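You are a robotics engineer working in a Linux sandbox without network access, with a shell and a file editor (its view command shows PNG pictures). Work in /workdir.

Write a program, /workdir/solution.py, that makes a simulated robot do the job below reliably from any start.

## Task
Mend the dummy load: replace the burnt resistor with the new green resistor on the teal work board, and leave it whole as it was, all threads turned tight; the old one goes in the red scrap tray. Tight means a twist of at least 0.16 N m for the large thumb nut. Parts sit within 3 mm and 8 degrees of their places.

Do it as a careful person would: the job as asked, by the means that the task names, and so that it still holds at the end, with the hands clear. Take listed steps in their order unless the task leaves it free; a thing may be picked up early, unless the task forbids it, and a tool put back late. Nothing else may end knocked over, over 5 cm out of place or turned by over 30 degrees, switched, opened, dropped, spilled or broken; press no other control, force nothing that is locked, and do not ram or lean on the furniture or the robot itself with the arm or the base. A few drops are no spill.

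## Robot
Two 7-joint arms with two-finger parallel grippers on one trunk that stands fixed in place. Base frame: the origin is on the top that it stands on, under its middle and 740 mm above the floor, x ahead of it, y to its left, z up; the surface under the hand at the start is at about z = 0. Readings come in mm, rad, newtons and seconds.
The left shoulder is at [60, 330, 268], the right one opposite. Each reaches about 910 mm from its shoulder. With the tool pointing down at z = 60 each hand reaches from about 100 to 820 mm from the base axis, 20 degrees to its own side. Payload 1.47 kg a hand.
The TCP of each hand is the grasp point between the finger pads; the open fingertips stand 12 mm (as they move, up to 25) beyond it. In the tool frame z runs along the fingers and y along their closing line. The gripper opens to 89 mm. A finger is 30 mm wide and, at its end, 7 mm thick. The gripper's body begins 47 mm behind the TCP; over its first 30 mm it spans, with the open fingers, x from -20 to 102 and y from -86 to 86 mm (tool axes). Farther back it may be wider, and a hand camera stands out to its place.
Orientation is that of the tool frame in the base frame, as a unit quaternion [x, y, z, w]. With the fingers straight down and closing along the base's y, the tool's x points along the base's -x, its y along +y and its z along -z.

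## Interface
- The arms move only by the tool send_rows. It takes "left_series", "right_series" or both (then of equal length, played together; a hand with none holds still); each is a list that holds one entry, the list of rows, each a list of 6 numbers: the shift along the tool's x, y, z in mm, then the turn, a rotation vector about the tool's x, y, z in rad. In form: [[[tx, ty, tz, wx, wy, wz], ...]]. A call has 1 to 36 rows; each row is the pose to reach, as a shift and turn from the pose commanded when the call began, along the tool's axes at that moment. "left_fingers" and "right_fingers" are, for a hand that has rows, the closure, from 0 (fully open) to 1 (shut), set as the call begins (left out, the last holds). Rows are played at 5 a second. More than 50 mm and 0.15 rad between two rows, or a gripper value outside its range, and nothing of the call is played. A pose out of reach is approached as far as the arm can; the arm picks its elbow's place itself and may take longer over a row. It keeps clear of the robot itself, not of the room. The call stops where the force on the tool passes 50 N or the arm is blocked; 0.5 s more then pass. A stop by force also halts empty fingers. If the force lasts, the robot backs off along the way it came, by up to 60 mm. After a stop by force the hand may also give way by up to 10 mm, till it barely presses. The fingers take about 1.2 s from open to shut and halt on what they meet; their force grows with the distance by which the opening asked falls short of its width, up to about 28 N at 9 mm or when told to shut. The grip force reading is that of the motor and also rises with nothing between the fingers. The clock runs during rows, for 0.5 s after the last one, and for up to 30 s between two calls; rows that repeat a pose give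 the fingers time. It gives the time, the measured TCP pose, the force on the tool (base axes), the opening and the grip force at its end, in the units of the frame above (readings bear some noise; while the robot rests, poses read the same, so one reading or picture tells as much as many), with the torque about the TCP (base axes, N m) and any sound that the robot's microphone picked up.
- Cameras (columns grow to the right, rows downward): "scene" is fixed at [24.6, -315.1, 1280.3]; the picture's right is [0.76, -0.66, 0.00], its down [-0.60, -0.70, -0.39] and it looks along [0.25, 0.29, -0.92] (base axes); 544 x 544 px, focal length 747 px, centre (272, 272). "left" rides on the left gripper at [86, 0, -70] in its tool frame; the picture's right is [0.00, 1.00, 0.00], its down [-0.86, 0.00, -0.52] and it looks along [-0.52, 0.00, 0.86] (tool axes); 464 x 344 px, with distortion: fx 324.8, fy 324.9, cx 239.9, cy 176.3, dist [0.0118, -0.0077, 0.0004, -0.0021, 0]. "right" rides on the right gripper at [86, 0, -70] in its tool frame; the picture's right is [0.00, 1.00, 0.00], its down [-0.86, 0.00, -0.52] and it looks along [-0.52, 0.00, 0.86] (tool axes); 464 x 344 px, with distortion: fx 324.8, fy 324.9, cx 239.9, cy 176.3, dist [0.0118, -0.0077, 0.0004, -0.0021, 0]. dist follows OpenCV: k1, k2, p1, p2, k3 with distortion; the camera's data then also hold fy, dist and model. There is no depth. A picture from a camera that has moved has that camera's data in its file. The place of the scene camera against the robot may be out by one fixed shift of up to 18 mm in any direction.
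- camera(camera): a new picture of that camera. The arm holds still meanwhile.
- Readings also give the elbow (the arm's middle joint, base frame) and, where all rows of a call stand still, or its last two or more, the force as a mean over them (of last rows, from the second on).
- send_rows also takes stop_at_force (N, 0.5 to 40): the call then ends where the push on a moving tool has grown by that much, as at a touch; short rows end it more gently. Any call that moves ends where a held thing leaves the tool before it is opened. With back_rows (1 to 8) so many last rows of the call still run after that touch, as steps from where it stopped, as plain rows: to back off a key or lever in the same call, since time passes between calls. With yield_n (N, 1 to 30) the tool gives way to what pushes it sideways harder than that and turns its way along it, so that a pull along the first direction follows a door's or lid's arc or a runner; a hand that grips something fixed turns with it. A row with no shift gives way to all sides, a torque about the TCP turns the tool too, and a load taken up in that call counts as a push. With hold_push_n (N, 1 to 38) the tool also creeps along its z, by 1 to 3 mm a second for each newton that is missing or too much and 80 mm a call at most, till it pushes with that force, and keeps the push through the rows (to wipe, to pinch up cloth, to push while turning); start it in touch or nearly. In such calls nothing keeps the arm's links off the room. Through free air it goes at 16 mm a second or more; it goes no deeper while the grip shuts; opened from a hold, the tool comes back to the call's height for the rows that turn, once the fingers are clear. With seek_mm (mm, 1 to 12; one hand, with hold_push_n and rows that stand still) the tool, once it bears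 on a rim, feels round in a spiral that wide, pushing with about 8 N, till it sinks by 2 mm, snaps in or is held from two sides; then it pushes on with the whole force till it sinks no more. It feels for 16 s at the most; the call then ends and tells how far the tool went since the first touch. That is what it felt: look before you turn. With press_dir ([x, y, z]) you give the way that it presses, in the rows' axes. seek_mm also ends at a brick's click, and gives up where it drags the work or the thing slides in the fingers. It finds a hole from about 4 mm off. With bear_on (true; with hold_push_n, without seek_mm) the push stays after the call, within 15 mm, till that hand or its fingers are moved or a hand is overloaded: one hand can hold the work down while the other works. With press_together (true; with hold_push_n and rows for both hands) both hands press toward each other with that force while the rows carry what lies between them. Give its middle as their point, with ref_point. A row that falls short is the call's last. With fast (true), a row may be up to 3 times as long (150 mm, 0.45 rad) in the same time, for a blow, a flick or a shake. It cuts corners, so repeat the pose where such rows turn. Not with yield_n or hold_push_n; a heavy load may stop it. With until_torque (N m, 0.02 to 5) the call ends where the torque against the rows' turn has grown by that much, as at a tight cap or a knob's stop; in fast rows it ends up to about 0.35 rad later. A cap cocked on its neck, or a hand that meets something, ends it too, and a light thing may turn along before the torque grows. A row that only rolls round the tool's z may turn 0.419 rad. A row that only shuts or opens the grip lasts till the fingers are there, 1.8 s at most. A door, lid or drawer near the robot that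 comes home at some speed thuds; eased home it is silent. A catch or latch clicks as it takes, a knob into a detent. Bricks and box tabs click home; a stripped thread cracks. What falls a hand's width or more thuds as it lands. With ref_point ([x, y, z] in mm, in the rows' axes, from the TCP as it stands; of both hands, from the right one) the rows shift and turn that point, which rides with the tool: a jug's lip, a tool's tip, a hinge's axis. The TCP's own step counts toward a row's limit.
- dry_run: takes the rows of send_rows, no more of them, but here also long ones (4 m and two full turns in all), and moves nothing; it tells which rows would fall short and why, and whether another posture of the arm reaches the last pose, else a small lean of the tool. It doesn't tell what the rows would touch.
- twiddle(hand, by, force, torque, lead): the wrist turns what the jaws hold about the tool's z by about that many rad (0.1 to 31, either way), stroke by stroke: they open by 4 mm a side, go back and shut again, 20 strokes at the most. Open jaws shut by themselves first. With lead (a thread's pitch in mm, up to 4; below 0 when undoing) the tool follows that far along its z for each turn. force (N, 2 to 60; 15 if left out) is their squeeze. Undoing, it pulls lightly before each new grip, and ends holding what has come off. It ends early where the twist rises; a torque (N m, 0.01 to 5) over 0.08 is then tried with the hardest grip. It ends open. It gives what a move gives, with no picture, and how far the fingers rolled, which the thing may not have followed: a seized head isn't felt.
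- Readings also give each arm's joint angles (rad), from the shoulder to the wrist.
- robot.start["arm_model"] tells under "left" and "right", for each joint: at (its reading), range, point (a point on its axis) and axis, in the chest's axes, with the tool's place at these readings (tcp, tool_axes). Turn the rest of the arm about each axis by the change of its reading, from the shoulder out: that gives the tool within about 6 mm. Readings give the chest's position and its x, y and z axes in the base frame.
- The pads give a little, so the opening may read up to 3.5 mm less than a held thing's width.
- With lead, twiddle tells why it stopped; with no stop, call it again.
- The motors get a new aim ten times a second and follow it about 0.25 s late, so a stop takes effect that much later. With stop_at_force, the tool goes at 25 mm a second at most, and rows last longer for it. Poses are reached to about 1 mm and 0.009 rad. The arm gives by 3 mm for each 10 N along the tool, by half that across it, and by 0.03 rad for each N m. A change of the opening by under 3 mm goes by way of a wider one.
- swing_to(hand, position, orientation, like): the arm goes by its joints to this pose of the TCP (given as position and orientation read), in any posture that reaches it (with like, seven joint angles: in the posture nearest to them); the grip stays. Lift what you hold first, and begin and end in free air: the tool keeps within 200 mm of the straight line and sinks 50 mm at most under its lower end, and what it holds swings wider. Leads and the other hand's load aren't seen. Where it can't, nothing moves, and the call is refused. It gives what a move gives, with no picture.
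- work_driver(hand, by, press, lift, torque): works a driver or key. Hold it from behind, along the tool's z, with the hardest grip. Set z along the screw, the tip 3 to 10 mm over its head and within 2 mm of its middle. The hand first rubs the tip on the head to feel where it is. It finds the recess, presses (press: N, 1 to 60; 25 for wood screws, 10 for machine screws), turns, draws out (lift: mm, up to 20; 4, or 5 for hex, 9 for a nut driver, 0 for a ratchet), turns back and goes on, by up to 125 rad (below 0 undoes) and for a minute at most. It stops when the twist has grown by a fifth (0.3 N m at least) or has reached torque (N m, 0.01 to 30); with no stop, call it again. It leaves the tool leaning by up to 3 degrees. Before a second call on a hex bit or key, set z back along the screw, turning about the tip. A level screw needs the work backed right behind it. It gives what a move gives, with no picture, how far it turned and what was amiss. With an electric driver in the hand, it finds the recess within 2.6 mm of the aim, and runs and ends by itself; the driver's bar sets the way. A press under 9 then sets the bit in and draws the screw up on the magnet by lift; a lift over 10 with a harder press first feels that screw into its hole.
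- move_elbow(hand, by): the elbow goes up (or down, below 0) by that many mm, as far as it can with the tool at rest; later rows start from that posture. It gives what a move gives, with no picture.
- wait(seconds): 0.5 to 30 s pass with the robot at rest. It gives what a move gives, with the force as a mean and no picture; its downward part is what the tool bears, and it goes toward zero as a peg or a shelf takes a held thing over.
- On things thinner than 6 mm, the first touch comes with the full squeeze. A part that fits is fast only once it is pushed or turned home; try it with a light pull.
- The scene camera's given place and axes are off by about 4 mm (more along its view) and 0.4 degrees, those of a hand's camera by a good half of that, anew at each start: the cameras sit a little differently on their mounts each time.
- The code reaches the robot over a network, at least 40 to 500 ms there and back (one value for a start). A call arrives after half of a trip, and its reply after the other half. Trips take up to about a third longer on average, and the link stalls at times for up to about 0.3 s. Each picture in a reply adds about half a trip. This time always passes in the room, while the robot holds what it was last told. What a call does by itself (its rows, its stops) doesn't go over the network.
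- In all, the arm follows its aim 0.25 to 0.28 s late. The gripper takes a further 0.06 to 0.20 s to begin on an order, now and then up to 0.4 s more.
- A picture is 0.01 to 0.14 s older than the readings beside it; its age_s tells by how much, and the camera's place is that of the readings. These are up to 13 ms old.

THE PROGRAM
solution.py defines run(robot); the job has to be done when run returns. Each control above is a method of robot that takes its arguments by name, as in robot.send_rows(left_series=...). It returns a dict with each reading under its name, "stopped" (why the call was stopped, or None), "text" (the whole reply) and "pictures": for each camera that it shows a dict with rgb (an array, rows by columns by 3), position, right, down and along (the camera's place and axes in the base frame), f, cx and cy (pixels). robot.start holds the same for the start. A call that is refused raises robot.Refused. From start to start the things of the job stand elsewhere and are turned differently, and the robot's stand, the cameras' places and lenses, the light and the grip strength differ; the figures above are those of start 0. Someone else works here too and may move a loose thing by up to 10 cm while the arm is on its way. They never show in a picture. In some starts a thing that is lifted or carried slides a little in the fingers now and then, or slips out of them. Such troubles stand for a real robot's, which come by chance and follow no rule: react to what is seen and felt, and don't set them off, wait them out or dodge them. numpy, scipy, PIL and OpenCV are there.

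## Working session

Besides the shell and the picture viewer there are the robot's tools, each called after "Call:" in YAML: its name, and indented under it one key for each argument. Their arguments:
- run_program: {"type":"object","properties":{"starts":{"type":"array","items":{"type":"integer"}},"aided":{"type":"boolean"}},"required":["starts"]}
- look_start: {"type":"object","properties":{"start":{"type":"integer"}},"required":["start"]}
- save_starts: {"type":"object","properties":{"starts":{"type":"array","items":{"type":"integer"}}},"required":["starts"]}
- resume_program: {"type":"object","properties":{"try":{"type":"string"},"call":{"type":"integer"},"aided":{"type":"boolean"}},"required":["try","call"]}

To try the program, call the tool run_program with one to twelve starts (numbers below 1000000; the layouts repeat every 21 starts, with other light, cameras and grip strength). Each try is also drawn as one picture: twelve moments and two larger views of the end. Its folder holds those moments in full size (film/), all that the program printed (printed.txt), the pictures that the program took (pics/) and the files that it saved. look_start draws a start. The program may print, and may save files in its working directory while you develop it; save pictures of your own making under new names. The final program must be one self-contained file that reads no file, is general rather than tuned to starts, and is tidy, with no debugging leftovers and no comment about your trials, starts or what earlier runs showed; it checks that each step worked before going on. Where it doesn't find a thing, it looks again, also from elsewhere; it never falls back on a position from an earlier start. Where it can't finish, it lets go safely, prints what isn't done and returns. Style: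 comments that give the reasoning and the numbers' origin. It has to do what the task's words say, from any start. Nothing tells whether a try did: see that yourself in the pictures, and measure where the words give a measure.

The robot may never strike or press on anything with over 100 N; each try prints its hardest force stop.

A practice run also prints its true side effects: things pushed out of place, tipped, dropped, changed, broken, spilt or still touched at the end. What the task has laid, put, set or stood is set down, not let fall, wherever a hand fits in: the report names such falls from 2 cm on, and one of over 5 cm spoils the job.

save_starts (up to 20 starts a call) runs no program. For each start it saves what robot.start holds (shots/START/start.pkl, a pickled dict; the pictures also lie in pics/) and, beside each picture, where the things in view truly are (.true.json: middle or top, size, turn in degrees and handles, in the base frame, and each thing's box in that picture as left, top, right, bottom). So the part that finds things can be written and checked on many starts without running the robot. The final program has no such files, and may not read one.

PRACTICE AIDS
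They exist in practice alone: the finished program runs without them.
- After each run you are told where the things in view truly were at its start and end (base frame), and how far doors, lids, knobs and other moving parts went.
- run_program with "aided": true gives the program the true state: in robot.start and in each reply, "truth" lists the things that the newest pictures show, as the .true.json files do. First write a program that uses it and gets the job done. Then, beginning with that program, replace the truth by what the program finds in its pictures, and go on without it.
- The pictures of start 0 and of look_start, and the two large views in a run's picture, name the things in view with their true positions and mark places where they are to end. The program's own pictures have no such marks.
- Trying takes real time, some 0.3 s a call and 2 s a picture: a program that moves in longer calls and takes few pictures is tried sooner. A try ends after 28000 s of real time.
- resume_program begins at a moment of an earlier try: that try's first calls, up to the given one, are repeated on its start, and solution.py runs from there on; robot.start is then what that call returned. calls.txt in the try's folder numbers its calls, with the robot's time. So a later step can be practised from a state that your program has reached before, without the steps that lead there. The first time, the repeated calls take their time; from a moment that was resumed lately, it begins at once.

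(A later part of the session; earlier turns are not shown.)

```bash
cd /workdir; cat src/e_job.py
```

```text
# ---------------------------------------------------------------------------------------------
# The job
# ---------------------------------------------------------------------------------------------

TRIES = 12
SLIDE = 20.0                 # a carried part may sink this far in the fingers
LOW, HIGH = 85.0, 150.0      # its underside: just over the loose things, or well over the studs
STROKE = 2 * WRIST_SWING     # of the wrist, on a nut
STROKE_RISE = PITCH * STROKE / (2 * np.pi)
STROKE_OPENING = 36.0        # 5 mm on each side of a nut
TIGHT = 0.27                 # the 0.16 N m asked for, and three times the noise of the wrist's reading
# Sockets, holes and nuts have about 1 mm of play. After a miss the aim is moved round by this.
NUDGES = [(0, 0), (0, 0), (1.2, 0), (-1.2, 0), (0, 1.2), (0, -1.2), (1.5, 1.5), (-1.5, 1.5), (-1.5, -1.5), (1.5, -1.5)]


class Job:
    def __init__(self, robot):
        self.robot = robot
        self.arm = Arm(robot)
        self.bench = Bench(self.arm)
        self.held = None   # the part last gripped,
        self.grasp = None  # how it was taken,
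        self.grip = None   # and its pose in the tool frame, for as long as it is carried

    def steps(self):
        bench = self.bench
        return [
            ("find the parts", self.look_round),
            ("take off the first nut", lambda: self.bring(bench.nuts[0], self.lay_down)),
            ("take off the second nut", lambda: self.bring(bench.nuts[1], self.lay_down)),
            ("take off the cover", self.take_off_cover),
            ("take out the burnt resistor", self.take_out_burnt),
            ("plug in the new resistor", lambda: self.bring(bench.new, self.plug_in)),
            ("put the cover back", lambda: self.bring(bench.cover, self.put_cover_on)),
            ("screw on and tighten the first nut", lambda: self.bring(bench.nuts[0], self.screw_on)),
            ("screw on and tighten the second nut", lambda: self.bring(bench.nuts[1], self.screw_on)),
            ("check the closed load", self.check_load),
            ("leave the burnt resistor in the scrap tray", self.check_scrap),
        ]

    # Taking and putting

    def bring(self, part, put):
        """Pick the part up and put(part) it; after any setback find it again and start over."""
        bench = self.bench
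        for _ in range(TRIES):
            try:
                if self.arm.held_width:  # it is askew or would not go in: take it and the load afresh
                    self.empty_hand()
                    bench.find(bench.load)
                elif self.grip and self.held is bench.cover:
                    self.note_fall()
                self.arm.get_ready()  # rows let the elbow drift, which costs reach
                if bench.rests:
                    self.right_cover(bench.cover)
                bench.find(part)
                if part is not bench.burnt or not bench.in_tray(part):
                    self.pick_up(part)
                    put(part)
                bench.rests = {}
                return
            except Setback as setback:
                print(f"The {part.name}: {setback}. Trying again.")
        raise Trouble(f"the {part.name} did not get there in {TRIES} tries")

    def empty_hand(self):
        """Set down what is carried. A nut that is still on its thread is only let go."""
        if self.arm.held_width and self.grip:
            self.lay_down(self.held)
        elif self.arm.held_width:
            self.arm.open(STROKE_OPENING)

    def reach_for(self, part):
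        """Bring the open fingers round the part, watching on the way down that it stays put."""
        arm, bench = self.arm, self.bench
        for _ in range(3):
            grasp = bench.in_reach(part.pose, bench.grasps(part))
            if grasp is None:
                raise Trouble(f"the {part.name} is out of reach")
            part.missed.append(grasp)
            arm.open(opening_for(grasp))
            arm.travel(at_height(part.pose.centre + grasp.offset, TRAVEL), grasp.yaw, grasp.pitch)
            # First stop: the fingertips 12 mm over its top.
            over = part.block()[2] + 12 + FINGER_REACH - (part.pose.centre + grasp.offset)[2]
            for height in (over, 0):
                if arm.move(part.pose.centre + grasp.offset + height * UP, guard=6):
                    if height == 0 and bench.astray(part, part.pose):  # a finger is on what it leans on
                        arm.move(arm.position + 2 * UP)
                        return grasp
                    bench.take_stock(part)
                    break
                # One in a socket is placed by the load, and is hard to see among its neighbours.
                if not bench.in_socket(part) and not bench.stays(part):
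                    break
            else:
                return grasp
            bench.find(part)
        raise Setback("the fingers could not get round it")

    def pick_up(self, part):
        arm, bench = self.arm, self.bench
        self.held, self.grasp, self.grip = part, self.reach_for(part), None
        if bench.stud_under(part, part.pose) is not None:
            self.unscrew(part)
        else:
            arm.shut()
        position, axes = arm.measured()
        self.grip = Pose(axes.T @ (part.pose.centre - position), axes.T @ self.grasp.axis)
        start = arm.position
        if arm.move(start + 25 * UP, guard=15):
            arm.move(start, guard=4)
            arm.open(opening_for(self.grasp))
            raise Setback("it is caught on something")
        part.missed = []
        if part is bench.cover:
            bench.load.kind, bench.load.pose = OPEN_LOAD, Pose(bench.on_load(0, BASE_TOP), bench.load.pose.axis)
        if bench.astray(part, part.pose):
            raise Setback("it has to go back on the board first")
        squarely = -4.5 < arm.held_width - part.width < 2.5  # the pads may give by 3.5 mm
        if not (squarely and (part.kind.upright(part.pose.axis) or part is bench.burnt)):
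            raise Setback("it has to be stood up first")

    def carry(self, part, place, yaw, pitch=0.0):
        """Take the part over that place, and no higher than need be, in case it slips.

        A fall onto the load would do the most harm, so the part comes to it and leaves it from the
        side, keeps 80 mm from its axis along its length, and is turned at the end further from it.
        """
        arm, load = self.arm, self.bench.load.pose
        ends = [at_height(arm.position, 0), at_height(place, 0)]
        near, far = sorted(ends, key=lambda end: gap(end, load.centre))
        way = [near, far]
        if covers(load, BASE_SIZE, near) and not covers(load, BASE_SIZE, far):
            across = np.cross(UP, load.axis)
            aside = (far - near) @ across
            lane = np.copysign(80, aside) * across
            way[1:1] = [near + lane, far + lane - aside * across] if abs(aside) < 80 else [near + lane]
        way, meanwhile = (way[::-1], yaw) if far is ends[0] else (way, arm.yaw)
        room = self.bench.chart.room(self.bench.blocks(part))
        for aim in [*(np.r_[point, easy_yaw(meanwhile, point), 0] for point in way), np.r_[way[-1], yaw, pitch]]:
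            height = LOW if self.passes_low(part, aim, room) else HIGH
            height += part.kind.stand + np.linalg.norm(self.grip.centre)
            arm.travel(at_height(arm.position, height), arm.yaw, arm.pitch)
            arm.travel(at_height(aim, height), *aim[3:])

    def passes_low(self, part, aim, room):
        """Whether the upright hand can take the part to that aim low down, with room for the fingers."""
        foot = footprint(part.kind, tool_axes(0) @ self.grip.axis)
        swept = [at_height(pose, LOW - SLIDE) + foot @ turn(pose[3] * UP).T
                 for pose in np.linspace(self.arm.aim(), aim, 24)]
        return abs(self.arm.pitch) + abs(aim[4]) < 0.05 and room(np.vstack(swept)) > 20

    def measure_grip(self, part):
        """See how the part sits in the fingers now; it may have slid down in them."""
        view = self.arm.look()
        position, axes = view.tool
        centre, axis = position + axes @ self.grip.centre, axes @ self.grip.axis
        # Its colour shows the slide to a few mm; its edges settle the matter.
        slid = sorted((Pose(centre - slide * UP, axis) for slide in range(-9, 28, 3)),
                      key=lambda pose: -view.match(part.kind, pose))
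        pose, support = max((fit(view, part.kind.outline, guess, (1, 1, 3), (0, 0, 1), axes, (6, 4, 3, 2, 2))
                             for guess in [Pose(centre, axis), *slid[:3]]), key=lambda result: result[1])
        if support < part.sure:
            raise Setback("it sits askew in the fingers")
        self.grip = Pose(axes.T @ (pose.centre - position), axes.T @ pose.axis)

    def tcp_for(self, centre):
        """Where the TCP must be for the held part's middle to be there."""
        return centre - tool_axes(self.arm.yaw, self.arm.pitch) @ self.grip.centre

    def touch_down(self, part, pose):
        """Lower the part until it bears, and let go."""
        tcp = self.tcp_for(pose.centre)
        if not (self.arm.move(tcp + 10 * UP, guard=4) or self.arm.move(tcp - 15 * UP, step=3, guard=3)):
            raise Setback("there was nothing under it")
        self.release(part, pose)

    def release(self, part, pose):
        self.arm.open(self.arm.held_width + 14)  # much wider, and the fingers could wedge in the tray
        part.pose, self.grip = pose, None

    def lay_down(self, part):
        """Set the part on a free spot of the board, as near to upright as the hand can turn it."""
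        bench = self.bench
        pose, yaw, pitch = bench.spot(part, self.grip)
        self.carry(part, pose.centre, yaw, pitch)
        self.touch_down(part, pose)
        bench.find(part)
        if bench.floor_under(part, part.pose.centre) != BOARD_TOP:
            raise Setback("it did not stay on the board")

    def insert(self, part, centre, yaw, depth, in_view=0.0):
        """Lower the part into its seat, whose rim it meets `depth` mm before it is home.

        From `in_view` mm over home upward, nothing stands between it and the camera.
        """
        arm = self.arm
        self.carry(part, centre, yaw)
        self.measure_grip(part)
        for nudge in NUDGES:
            aim = centre + [*nudge, 0]
            arm.move(self.tcp_for(aim) + (max(depth, in_view) + 6) * UP, guard=6)
            self.measure_grip(part)
            tcp = self.tcp_for(aim)
            if not (arm.move(tcp + (depth + 4) * UP, guard=6) or arm.move(tcp - 6 * UP, step=2.5, guard=6.5)):
                break
            short = arm.measured()[0][2] - tcp[2]
            if abs(short) < 4:
                return
            if short < 0:
                break
            arm.move(arm.position + 5 * UP)
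        raise Setback("it would not go home")

    # A cover that has slipped out

    def note_fall(self):
        """Its ends look alike, so keep which way it was pointing when it left the fingers."""
        position, axes = self.arm.measured()
        self.bench.expect_cover(position, dict.fromkeys((COVER_ON_SIDE, COVER), level(heading(axes @ self.grip.axis))))
        self.grip = None

    def right_cover(self, cover):
        """If it is on its side, turn it onto an end, and from there onto its open side.

        One turn about its length would leave a finger under it, and it is too long to be held by its ends.
        """
        bench = self.bench
        for _ in range(TRIES):
            bench.find_dropped_cover()
            centre, axis = cover.pose
            if cover.kind is COVER:
                return
            if cover.kind is COVER_ON_END:  # here its axis is toward its closed top
                self.tumble(quarter_turn(centre, within_wrist(heading(axis), centre), COVER.stand)[::-1])
                continue
            bench.find_crown()
            if aims := bench.cover_turns(cover.pose):
                bench.expect_cover(centre, {COVER_ON_SIDE: axis, COVER_ON_END: level(aims[0][3]), COVER: axis})
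                self.tumble(np.array(aims))
            else:
                bench.find(cover)
                self.pick_up(cover)
                self.lay_down(cover)
            self.arm.get_ready()
        raise Trouble("the cover has fallen over and cannot be stood up")

    def tumble(self, aims):
        """Take the cover 10 mm below the first aim, turn it through the others, and set it down."""
        arm, clear = self.arm, BOARD_TOP + COVER_ON_END.stand + 90  # a flat hand hangs 45 mm below its TCP
        arm.open(FULL_OPENING)
        arm.rise(clear)
        arm.travel(at_height(aims[0], clear), *aims[0, 3:])
        try:
            if arm.move(aims[0, :3] - 10 * UP, guard=6):
                raise Setback("the fingers could not get round it")
            arm.shut()
            if any(arm.move(aim[:3], *aim[3:], guard=10) for aim in aims):
                raise Setback("it is caught on something")
            arm.move(arm.position - 20 * UP, step=3, guard=3)
        finally:
            arm.open(FULL_OPENING)
            arm.rise(clear)

    # The steps

    def look_round(self):
        park_right_arm(self.robot)
        self.arm.get_ready()
        self.bench.survey(self.robot.start["pictures"]["scene"])

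    def unscrew(self, nut):
        """Undo the nut between the open fingers, stroke by stroke, and end up holding it."""
        arm = self.arm
        for _ in range(14):  # the thread's six turns take nine strokes
            arm.roll(outward(nut.pose.centre) - WRIST_SWING - arm.yaw)
            arm.shut()
            arm.roll(STROKE, STROKE_RISE)
            nut.pose = Pose(nut.pose.centre + STROKE_RISE * UP, UP)
            if nut.pose.centre[2] > NUT_LOOSE + 0.5 and self.lifts(nut):
                return
            arm.open(STROKE_OPENING)
        raise Setback("it does not come off its stud")

    def lifts(self, nut):
        """Whether a light pull lifts the nut. A thread holds back with over 2 N for each mm.

        Only the downward force counts: a free nut may rub on its stud just as hard sideways.
        """
        arm, start = self.arm, self.arm.position
        for height in (2, 4):
            arm.move(start + height * UP)
            if arm.reading["left_wrist_force"][2] < -3:
                arm.move(start)
                return False
        nut.pose = Pose(nut.pose.centre + height * UP, UP)
        return True

    def take_off_cover(self):
        bench = self.bench
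        bench.find(bench.load)
        self.bring(bench.cover, self.lay_down)

    def take_out_burnt(self):
        bench = self.bench
        for _ in range(3):
            view = bench.find(bench.load)
            occupants = [bench.occupant(view, socket) for socket in SOCKETS]
            if occupants.count(RESISTOR) == len(SOCKETS) - 1 and BURNT in occupants:
                break
        else:
            raise Trouble("no single resistor in the load looks burnt")
        bench.socket = SOCKETS[occupants.index(BURNT)]
        bench.burnt.pose = bench.seat(bench.socket)
        try:
            self.bring(bench.burnt, self.put_in_tray)
        except Trouble as trouble:  # lost scrap is no reason to leave the load open
            print(f"Left until the end: {trouble}.")
            self.empty_hand()
        if bench.occupant(bench.find(bench.load), bench.socket) is not None:
            raise Trouble("the burnt resistor's socket is not empty")

    def put_in_tray(self, part):
        bench, tray = self.bench, self.bench.tray
        self.carry(part, tray.pose.centre, bench.fixed_yaw(tray))
        for _ in range(TRIES):
            bench.find(tray)
            axis = tool_axes(bench.fixed_yaw(tray)) @ self.grip.axis
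            centre = at_height(tray.pose.centre, TRAY_FLOOR + part.kind.height(axis))
            self.carry(part, centre, bench.fixed_yaw(tray))
            # A last look with the resistor's foot still well over the rim.
            if not self.arm.move(self.tcp_for(centre) + 45 * UP, guard=4) and bench.stays(tray):
                break
        else:
            raise Setback("the tray does not stay put")
        self.touch_down(part, Pose(centre, axis))
        bench.find(tray)
        bench.find(part)
        if not bench.in_tray(part):
            raise Setback("it is not in the tray")

    def plug_in(self, part):
        bench = self.bench
        centre = bench.seat(bench.socket).centre
        yaw = nearest_yaw(heading(bench.load.pose.axis), centre)
        self.insert(part, centre, yaw, SOCKET_RIM - BASE_TOP, in_view=STUD_TIP - BASE_TOP)
        self.release(part, Pose(centre, UP))
        bench.find(part)
        if not bench.in_socket(part):
            raise Setback("it is not in its socket")

    def put_cover_on(self, cover):
        bench, load = self.bench, self.bench.load
        centre = at_height(load.pose.centre, COVER_TOP)
        # Its top is 2 mm thick and goes over the studs.
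        self.insert(cover, centre, within_wrist(heading(load.pose.axis), centre), STUD_TIP - COVER_TOP + 2)
        self.release(cover, Pose(centre, load.pose.axis))
        bench.find(cover)
        if np.linalg.norm(cover.pose.centre - centre) > 2.5:
            raise Setback("it does not sit on the load")
        load.kind, load.pose = SHUT_LOAD, Pose(centre, load.pose.axis)

    def screw_on(self, nut):
        arm, bench = self.arm, self.bench
        centre = bench.on_load(STUDS[bench.nuts.index(nut)], NUT_LOOSE)
        middle = outward(centre)
        self.insert(nut, centre, easy_yaw(arm.yaw, centre), STUD_TIP - (NUT_LOOSE - NUT.stand))
        # The stud holds it now. Grip it anew about the stud's axis and run it down.
        self.release(nut, Pose(centre, UP))
        arm.move(centre + nut.grip * UP)
        for _ in range(12):
            arm.roll(middle + WRIST_SWING - arm.yaw)
            arm.shut()
            sink = min(STROKE_RISE, arm.position[2] - NUT_HOME - nut.grip)
            snug = arm.roll(-STROKE, -sink, until_torque=0.1)  # running free it takes under 0.05
            arm.open(STROKE_OPENING)
            if snug:
                break
        else:
            raise Setback("its thread does not catch")
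        nut.pose = Pose(at_height(centre, NUT_HOME), UP)
        for _ in range(4):
            arm.move(nut.pose.centre + nut.grip * UP, middle)
            arm.twiddle(by=6, torque=TIGHT, lead=PITCH)
            if self.bears_twist(nut):
                self.confirm_home(nut)
                return
        raise Setback("it does not get tight")

    def bears_twist(self, nut):
        """Turn on in small steps; returns whether the wrist has read a tight nut three times.

        The fingers' jolts on the nut's eight flats can end a twiddle early, so its word is not
        enough. They ride over a tight nut, with a peak of twist just past each flat. The hand
        rests while it reads tight, for at about 0.5 N m the whole load begins to turn.
        """
        arm, steps, step = self.arm, 90, 0.035  # that is four flats
        arm.move(nut.pose.centre + nut.grip * UP, outward(nut.pose.centre) + steps * step / 2)
        arm.shut()
        tight, proofs = False, 0
        for _ in range(steps):
            arm.roll(0.0 if tight else -step)
            tight = arm.reading["left_wrist_torque"][2] > TIGHT
            proofs += tight
            if proofs == 3:
                break
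        arm.open(STROKE_OPENING)
        return proofs == 3

    def confirm_home(self, nut):
        self.bench.find(nut)
        if self.bench.stud_under(nut, nut.pose) is None or nut.pose.centre[2] > NUT_HOME + 2.5:
            raise Setback("it is not down on the cover")

    def check_load(self):
        self.bench.find(self.bench.load)
        for nut in self.bench.nuts:
            self.confirm_home(nut)

    def check_scrap(self):
        self.bench.find(self.bench.tray)
        self.bring(self.bench.burnt, self.put_in_tray)  # only a look, if it is still there

    def stand_clear(self):
        """Set down anything still held, and take the hand away to its own side."""
        for _ in range(2):
            with contextlib.suppress(Setback, Trouble, self.robot.Refused):
                self.empty_hand()
        with contextlib.suppress(Setback, self.robot.Refused):
            if self.arm.held_width:  # no better place: let go wherever it first bears
                self.arm.move(at_height(self.arm.position, FINGER_REACH), guard=3)
                self.release(self.held, self.held.pose)
            aside = SHOULDER + [250, 100, 60]
            self.arm.rise(aside[2])
            self.arm.travel(aside, outward(aside))


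def run(robot):
    job = Job(robot)
    steps = job.steps()
    for number, (_, step) in enumerate(steps):
        try:
            step()
        except Exception as reason:  # whatever it is, the hand must not be left in the work
            print(f"Stopped: {reason}. Not done: " + "; ".join(name for name, _ in steps[number:]) + ".")
            break
    else:
        print("The dummy load is mended, and the burnt resistor is in the scrap tray.")
    job.stand_clear()
```

```bash
cd /workdir; for s in 52 57; do echo "=== $s"; grep -n -A2000 DROP runs/044_start$s/log.txt | grep -E "SETBACK|!!|dropped|== t|crown |RESULT|grasp|spot|left the tool" | cut -c1-200 | head -70; done
```

```text
=== 52
270-PIC 31 practice>right_cover>find_dropped_cover>shows_it>look_down
273-PIC 32 practice>right_cover>find_dropped_cover>shows_it>look_down
275-  dropped (164.0, 70.0) [467.8  36.9  55. ] [-0.0, 1.0, 0.0] [([468.0, 37.0, 32.0], 90.0, 90)]
278-  crown -1.0
291-  grasp cover [467.8  37.1  55. ] [0.0, 1.0, 0.0] off [0. 0. 1.] yaw 90 pitch 0 w 70 False err [ -0.2   0.1 -12. ] tilt 90
292-== t454 reach_for cover
295-== t458 pick_up cover
296-  spot cover [334.5 228.8  55. ] [1.0, 0.0, 0.0] yaw -0 pitch 0
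297-#264 t464.4 send_rows {} p [466.8  37.5 196.5] yaw 90 q3 0.1 q7 2.2 F [ 1.4  0.1 -0.4] Tz -0.03 w 0.4 ['stopped in row 6 (left hand): the held thing left the tool; the commanded pose is now the me
300-  !! lay_down Setback('it slipped out of the fingers')
301-SETBACK The cover: it slipped out of the fingers. Trying again.
307-PIC 37 practice>right_cover>find_dropped_cover>shows_it>look_down
310-PIC 38 practice>right_cover>find_dropped_cover>shows_it>look_down
312-  dropped (164.0, 70.0) [461.   38.9  55. ] [-0.01, 1.0, 0.0] [([461.0, 39.0, 32.0], 90.0, 90)]
315-  crown -1.0
328-  grasp cover [461.4  38.1  55. ] [-0.0, 1.0, 0.0] off [0. 0. 1.] yaw 90 pitch 0 w 70 False err [  0.4  -0.9 -12. ] tilt 90
329-== t501 reach_for cover
332-== t505 pick_up cover
333-  spot cover [334.5 228.8  55. ] [1.0, 0.0, 0.0] yaw -0 pitch 0
345-== t528 lay_down cover
349-PIC 44 practice>right_cover>find_dropped_cover>shows_it>look_down
352-PIC 45 practice>right_cover>find_dropped_cover>shows_it>look_down
354-  dropped (164.0, 70.0) [334.2 229.4  55. ] [1.0, 0.0, 0.0] [([335.0, 229.0, 32.0], 0.0, 90)]
357-  crown -1.0
369-  grasp cover [334.1 229.3  55. ] [1.0, 0.0, 0.0] off [0. 0. 1.] yaw 0 pitch 0 w 70 False err [ -0.9   0.3 -12. ] tilt 90
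370-== t551 reach_for cover
373-== t556 pick_up cover
374-  spot cover [406.5 180.8  55. ] [-0.0, 1.0, 0.0] yaw 90 pitch 0
387-== t577 lay_down cover
391-PIC 51 practice>right_cover>find_dropped_cover>shows_it>look_down
394-PIC 52 practice>right_cover>find_dropped_cover>shows_it>look_down
396-  dropped (164.0, 70.0) [405.8 181.4  55. ] [-0.0, 1.0, 0.0] [([406.0, 181.0, 32.0], 90.0, 90)]
399-  crown -1.0
412-  grasp cover [406.3 180.9  55. ] [0.0, 1.0, 0.0] off [0. 0. 1.] yaw 90 pitch 0 w 70 False err [  0.3  -0.1 -12. ] tilt 90
413-== t608 reach_for cover
416-== t613 pick_up cover
417-  spot cover [334.5 228.8  55. ] [1.0, 0.0, 0.0] yaw -0 pitch 0
421-#375 t622.5 send_rows {} p [335.7 227.5 131.5] yaw 90 q3 0.2 q7 1.8 F [0.3 0.4 0. ] Tz 0.0 w 0.2 ['stopped in row 5 (left hand): the held thing left the tool; the commanded pose is now the measure
424-  !! lay_down Setback('it slipped out of the fingers')
425-SETBACK The cover: it slipped out of the fingers. Trying again.
431-PIC 57 practice>right_cover>find_dropped_cover>shows_it>look_down
435-PIC 58 practice>right_cover>find_dropped_cover>shows_it>look_down
439-PIC 59 practice>right_cover>find_dropped_cover>shows_it>look_down
443-PIC 60 practice>right_cover>find_dropped_cover>shows_it>look_down
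447-PIC 61 practice>right_cover>find_dropped_cover>shows_it>look_down
451-PIC 62 practice>right_cover>find_dropped_cover>shows_it>look_down
455-PIC 63 practice>right_cover>find_dropped_cover>shows_it>look_down
459-PIC 64 practice>right_cover>find_dropped_cover>shows_it>look_down
463-PIC 65 practice>right_cover>find_dropped_cover>shows_it>look_down
467-PIC 66 practice>right_cover>find_dropped_cover>shows_it>look_down
471-PIC 67 practice>right_cover>find_dropped_cover>shows_it>look_down
475-PIC 68 practice>right_cover>find_dropped_cover>shows_it>look_down
479-PIC 69 practice>right_cover>find_dropped_cover>shows_it>look_down
482-  dropped (164.0, 46.0) [335.7 227.5  79. ] [0.0, 1.0, 0.0] [([344.0, 225.0, 44.0], 90.0, 180)]
506-  grasp cover [343.5 224.7  79. ] [0.0, 1.0, 0.0] off [0. 0. 1.] yaw 90 pitch 0 w 46 False err [-0.5 -0.3  0. ] tilt 180
507-== t693 reach_for cover
510-== t697 pick_up cover
571-  !! insert Setback('it would not go home')
572-SETBACK The cover: it would not go home. Trying again.
573-  spot cover [334.5 228.8  79. ] [1.0, 0.0, 0.0] yaw -0 pitch 0
588-== t778 lay_down cover
595-PIC 90 practice>right_cover>find_dropped_cover>shows_it>look_down
599-PIC 91 practice>right_cover>find_dropped_cover>shows_it>look_down
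603-PIC 92 practice>right_cover>find_dropped_cover>shows_it>look_down
607-PIC 93 practice>right_cover>find_dropped_cover>shows_it>look_down
611-PIC 94 practice>right_cover>find_dropped_cover>shows_it>look_down
615-PIC 95 practice>right_cover>find_dropped_cover>shows_it>look_down
619-PIC 96 practice>right_cover>find_dropped_cover>shows_it>look_down
623-PIC 97 practice>right_cover>find_dropped_cover>shows_it>look_down
627-PIC 98 practice>right_cover>find_dropped_cover>shows_it>look_down
=== 57
223-PIC 24 practice>right_cover>find_dropped_cover>shows_it>look_down
226-PIC 25 practice>right_cover>find_dropped_cover>shows_it>look_down
228-  dropped (164.0, 70.0) [345.3 305.1  55. ] [1.0, -0.01, -0.0] [([345.0, 305.0, 32.0], -1.0, 90)]
231-  crown 1.0
243-  grasp cover [345.8 304.6  55. ] [1.0, -0.01, 0.0] off [0. 0. 1.] yaw -1 pitch 0 w 70 False err [  0.8  -0.4 -12. ] tilt 90
244-== t402 reach_for cover
247-== t407 pick_up cover
248-  spot cover [381.5 228.2  55. ] [0.7, -0.71, 0.0] yaw -45 pitch 0
259-== t428 lay_down cover
263-PIC 31 practice>right_cover>find_dropped_cover>shows_it>look_down
266-PIC 32 practice>right_cover>find_dropped_cover>shows_it>look_down
268-  dropped (164.0, 70.0) [380.3 228.9  55. ] [0.71, -0.71, 0.0] [([381.0, 229.0, 32.0], -45.0, 90)]
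271-  crown -1.0
285-== t474 tumble [344.9 264.2  55.   -0.8   0.8] [389.5 238.2 151.    0.8  -0.8]
289-PIC 34 practice>right_cover>find_dropped_cover>shows_it>look_down
293-PIC 35 practice>right_cover>find_dropped_cover>shows_it>look_down
296-  dropped (70.0, 46.0) [381.2 229.6 173. ] [0.71, -0.71, 0.0] [([381.0, 230.0, 91.0], 135.0, 90)]
309-== t515 tumble [398.9 212.  151.   -0.8  -0.8] [345.7 264.9  79.   -0.8   0.8]
311-PIC 36 practice>right_cover>find_dropped_cover>shows_it>look_down
316-PIC 37 practice>right_cover>find_dropped_cover>shows_it>look_down
321-PIC 38 practice>right_cover>find_dropped_cover>shows_it>look_down
325-PIC 39 practice>right_cover>find_dropped_cover>shows_it>look_down
330-PIC 40 practice>right_cover>find_dropped_cover>shows_it>look_down
336-PIC 41 practice>right_cover>find_dropped_cover>shows_it>look_down
342-PIC 42 practice>right_cover>find_dropped_cover>shows_it>look_down
348-PIC 43 practice>right_cover>find_dropped_cover>shows_it>look_down
354-PIC 44 practice>right_cover>find_dropped_cover>shows_it>look_down
359-PIC 45 practice>right_cover>find_dropped_cover>shows_it>look_down
364-PIC 46 practice>right_cover>find_dropped_cover>shows_it>look_down
368-PIC 47 practice>right_cover>find_dropped_cover>shows_it>look_down
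373-PIC 48 practice>right_cover>find_dropped_cover>shows_it>look_down
377-PIC 49 practice>right_cover>find_dropped_cover>shows_it>look_down
382-PIC 50 practice>right_cover>find_dropped_cover>shows_it>look_down
387-PIC 51 practice>right_cover>find_dropped_cover>shows_it>look_down
392-PIC 52 practice>right_cover>find_dropped_cover>shows_it>look_down
396-  dropped (164.0, 46.0) [380.3 228.9  79. ] [0.71, -0.71, 0.0] [([382.0, 230.0, 44.0], -45.0, 180)]
425-  grasp cover [385.1 227.   79. ] [0.71, -0.71, 0.0] off [0. 0. 1.] yaw -45 pitch 0 w 46 False err [ 3.1 -3.   0. ] tilt 180
426-== t594 reach_for cover
429-== t598 pick_up cover
488-  !! insert Setback('it would not go home')
489-SETBACK The cover: it would not go home. Trying again.
490-  spot cover [333.5 252.2  79. ] [1.0, -0.0, 0.0] yaw 0 pitch 0
504-== t678 lay_down cover
511-PIC 73 practice>right_cover>find_dropped_cover>shows_it>look_down
516-PIC 74 practice>right_cover>find_dropped_cover>shows_it>look_down
521-PIC 75 practice>right_cover>find_dropped_cover>shows_it>look_down
525-PIC 76 practice>right_cover>find_dropped_cover>shows_it>look_down
530-PIC 77 practice>right_cover>find_dropped_cover>shows_it>look_down
535-PIC 78 practice>right_cover>find_dropped_cover>shows_it>look_down
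540-PIC 79 practice>right_cover>find_dropped_cover>shows_it>look_down
545-PIC 80 practice>right_cover>find_dropped_cover>shows_it>look_down
550-PIC 81 practice>right_cover>find_dropped_cover>shows_it>look_down
555-PIC 82 practice>right_cover>find_dropped_cover>shows_it>look_down
559-PIC 83 practice>right_cover>find_dropped_cover>shows_it>look_down
564-PIC 84 practice>right_cover>find_dropped_cover>shows_it>look_down
568-PIC 85 practice>right_cover>find_dropped_cover>shows_it>look_down
573-PIC 86 practice>right_cover>find_dropped_cover>shows_it>look_down
577-  dropped (164.0, 46.0) [331.8 252.4  79. ] [1.0, 0.0, 0.0] [([329.0, 253.0, 44.0], 0.0, 180)]
589-  grasp cover [329.8 252.5  79.7] [1.0, 0.0, -0.0] off [0. 0. 1.] yaw -0 pitch 0 w 46 False err [ 0.8 -0.5  0.7] tilt 180
590-== t740 reach_for cover
593-== t744 pick_up cover
652-  !! insert Setback('it would not go home')
653-SETBACK The cover: it would not go home. Trying again.
654-  spot cover [333.5 252.2  79. ] [1.0, -0.0, 0.0] yaw -0 pitch 0
668-== t827 lay_down cover
675-PIC 103 practice>right_cover>find_dropped_cover>shows_it>look_down
680-PIC 104 practice>right_cover>find_dropped_cover>shows_it>look_down
685-PIC 105 practice>right_cover>find_dropped_cover>shows_it>look_down
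689-PIC 106 practice>right_cover>find_dropped_cover>shows_it>look_down
694-PIC 107 practice>right_cover>find_dropped_cover>shows_it>look_down
```

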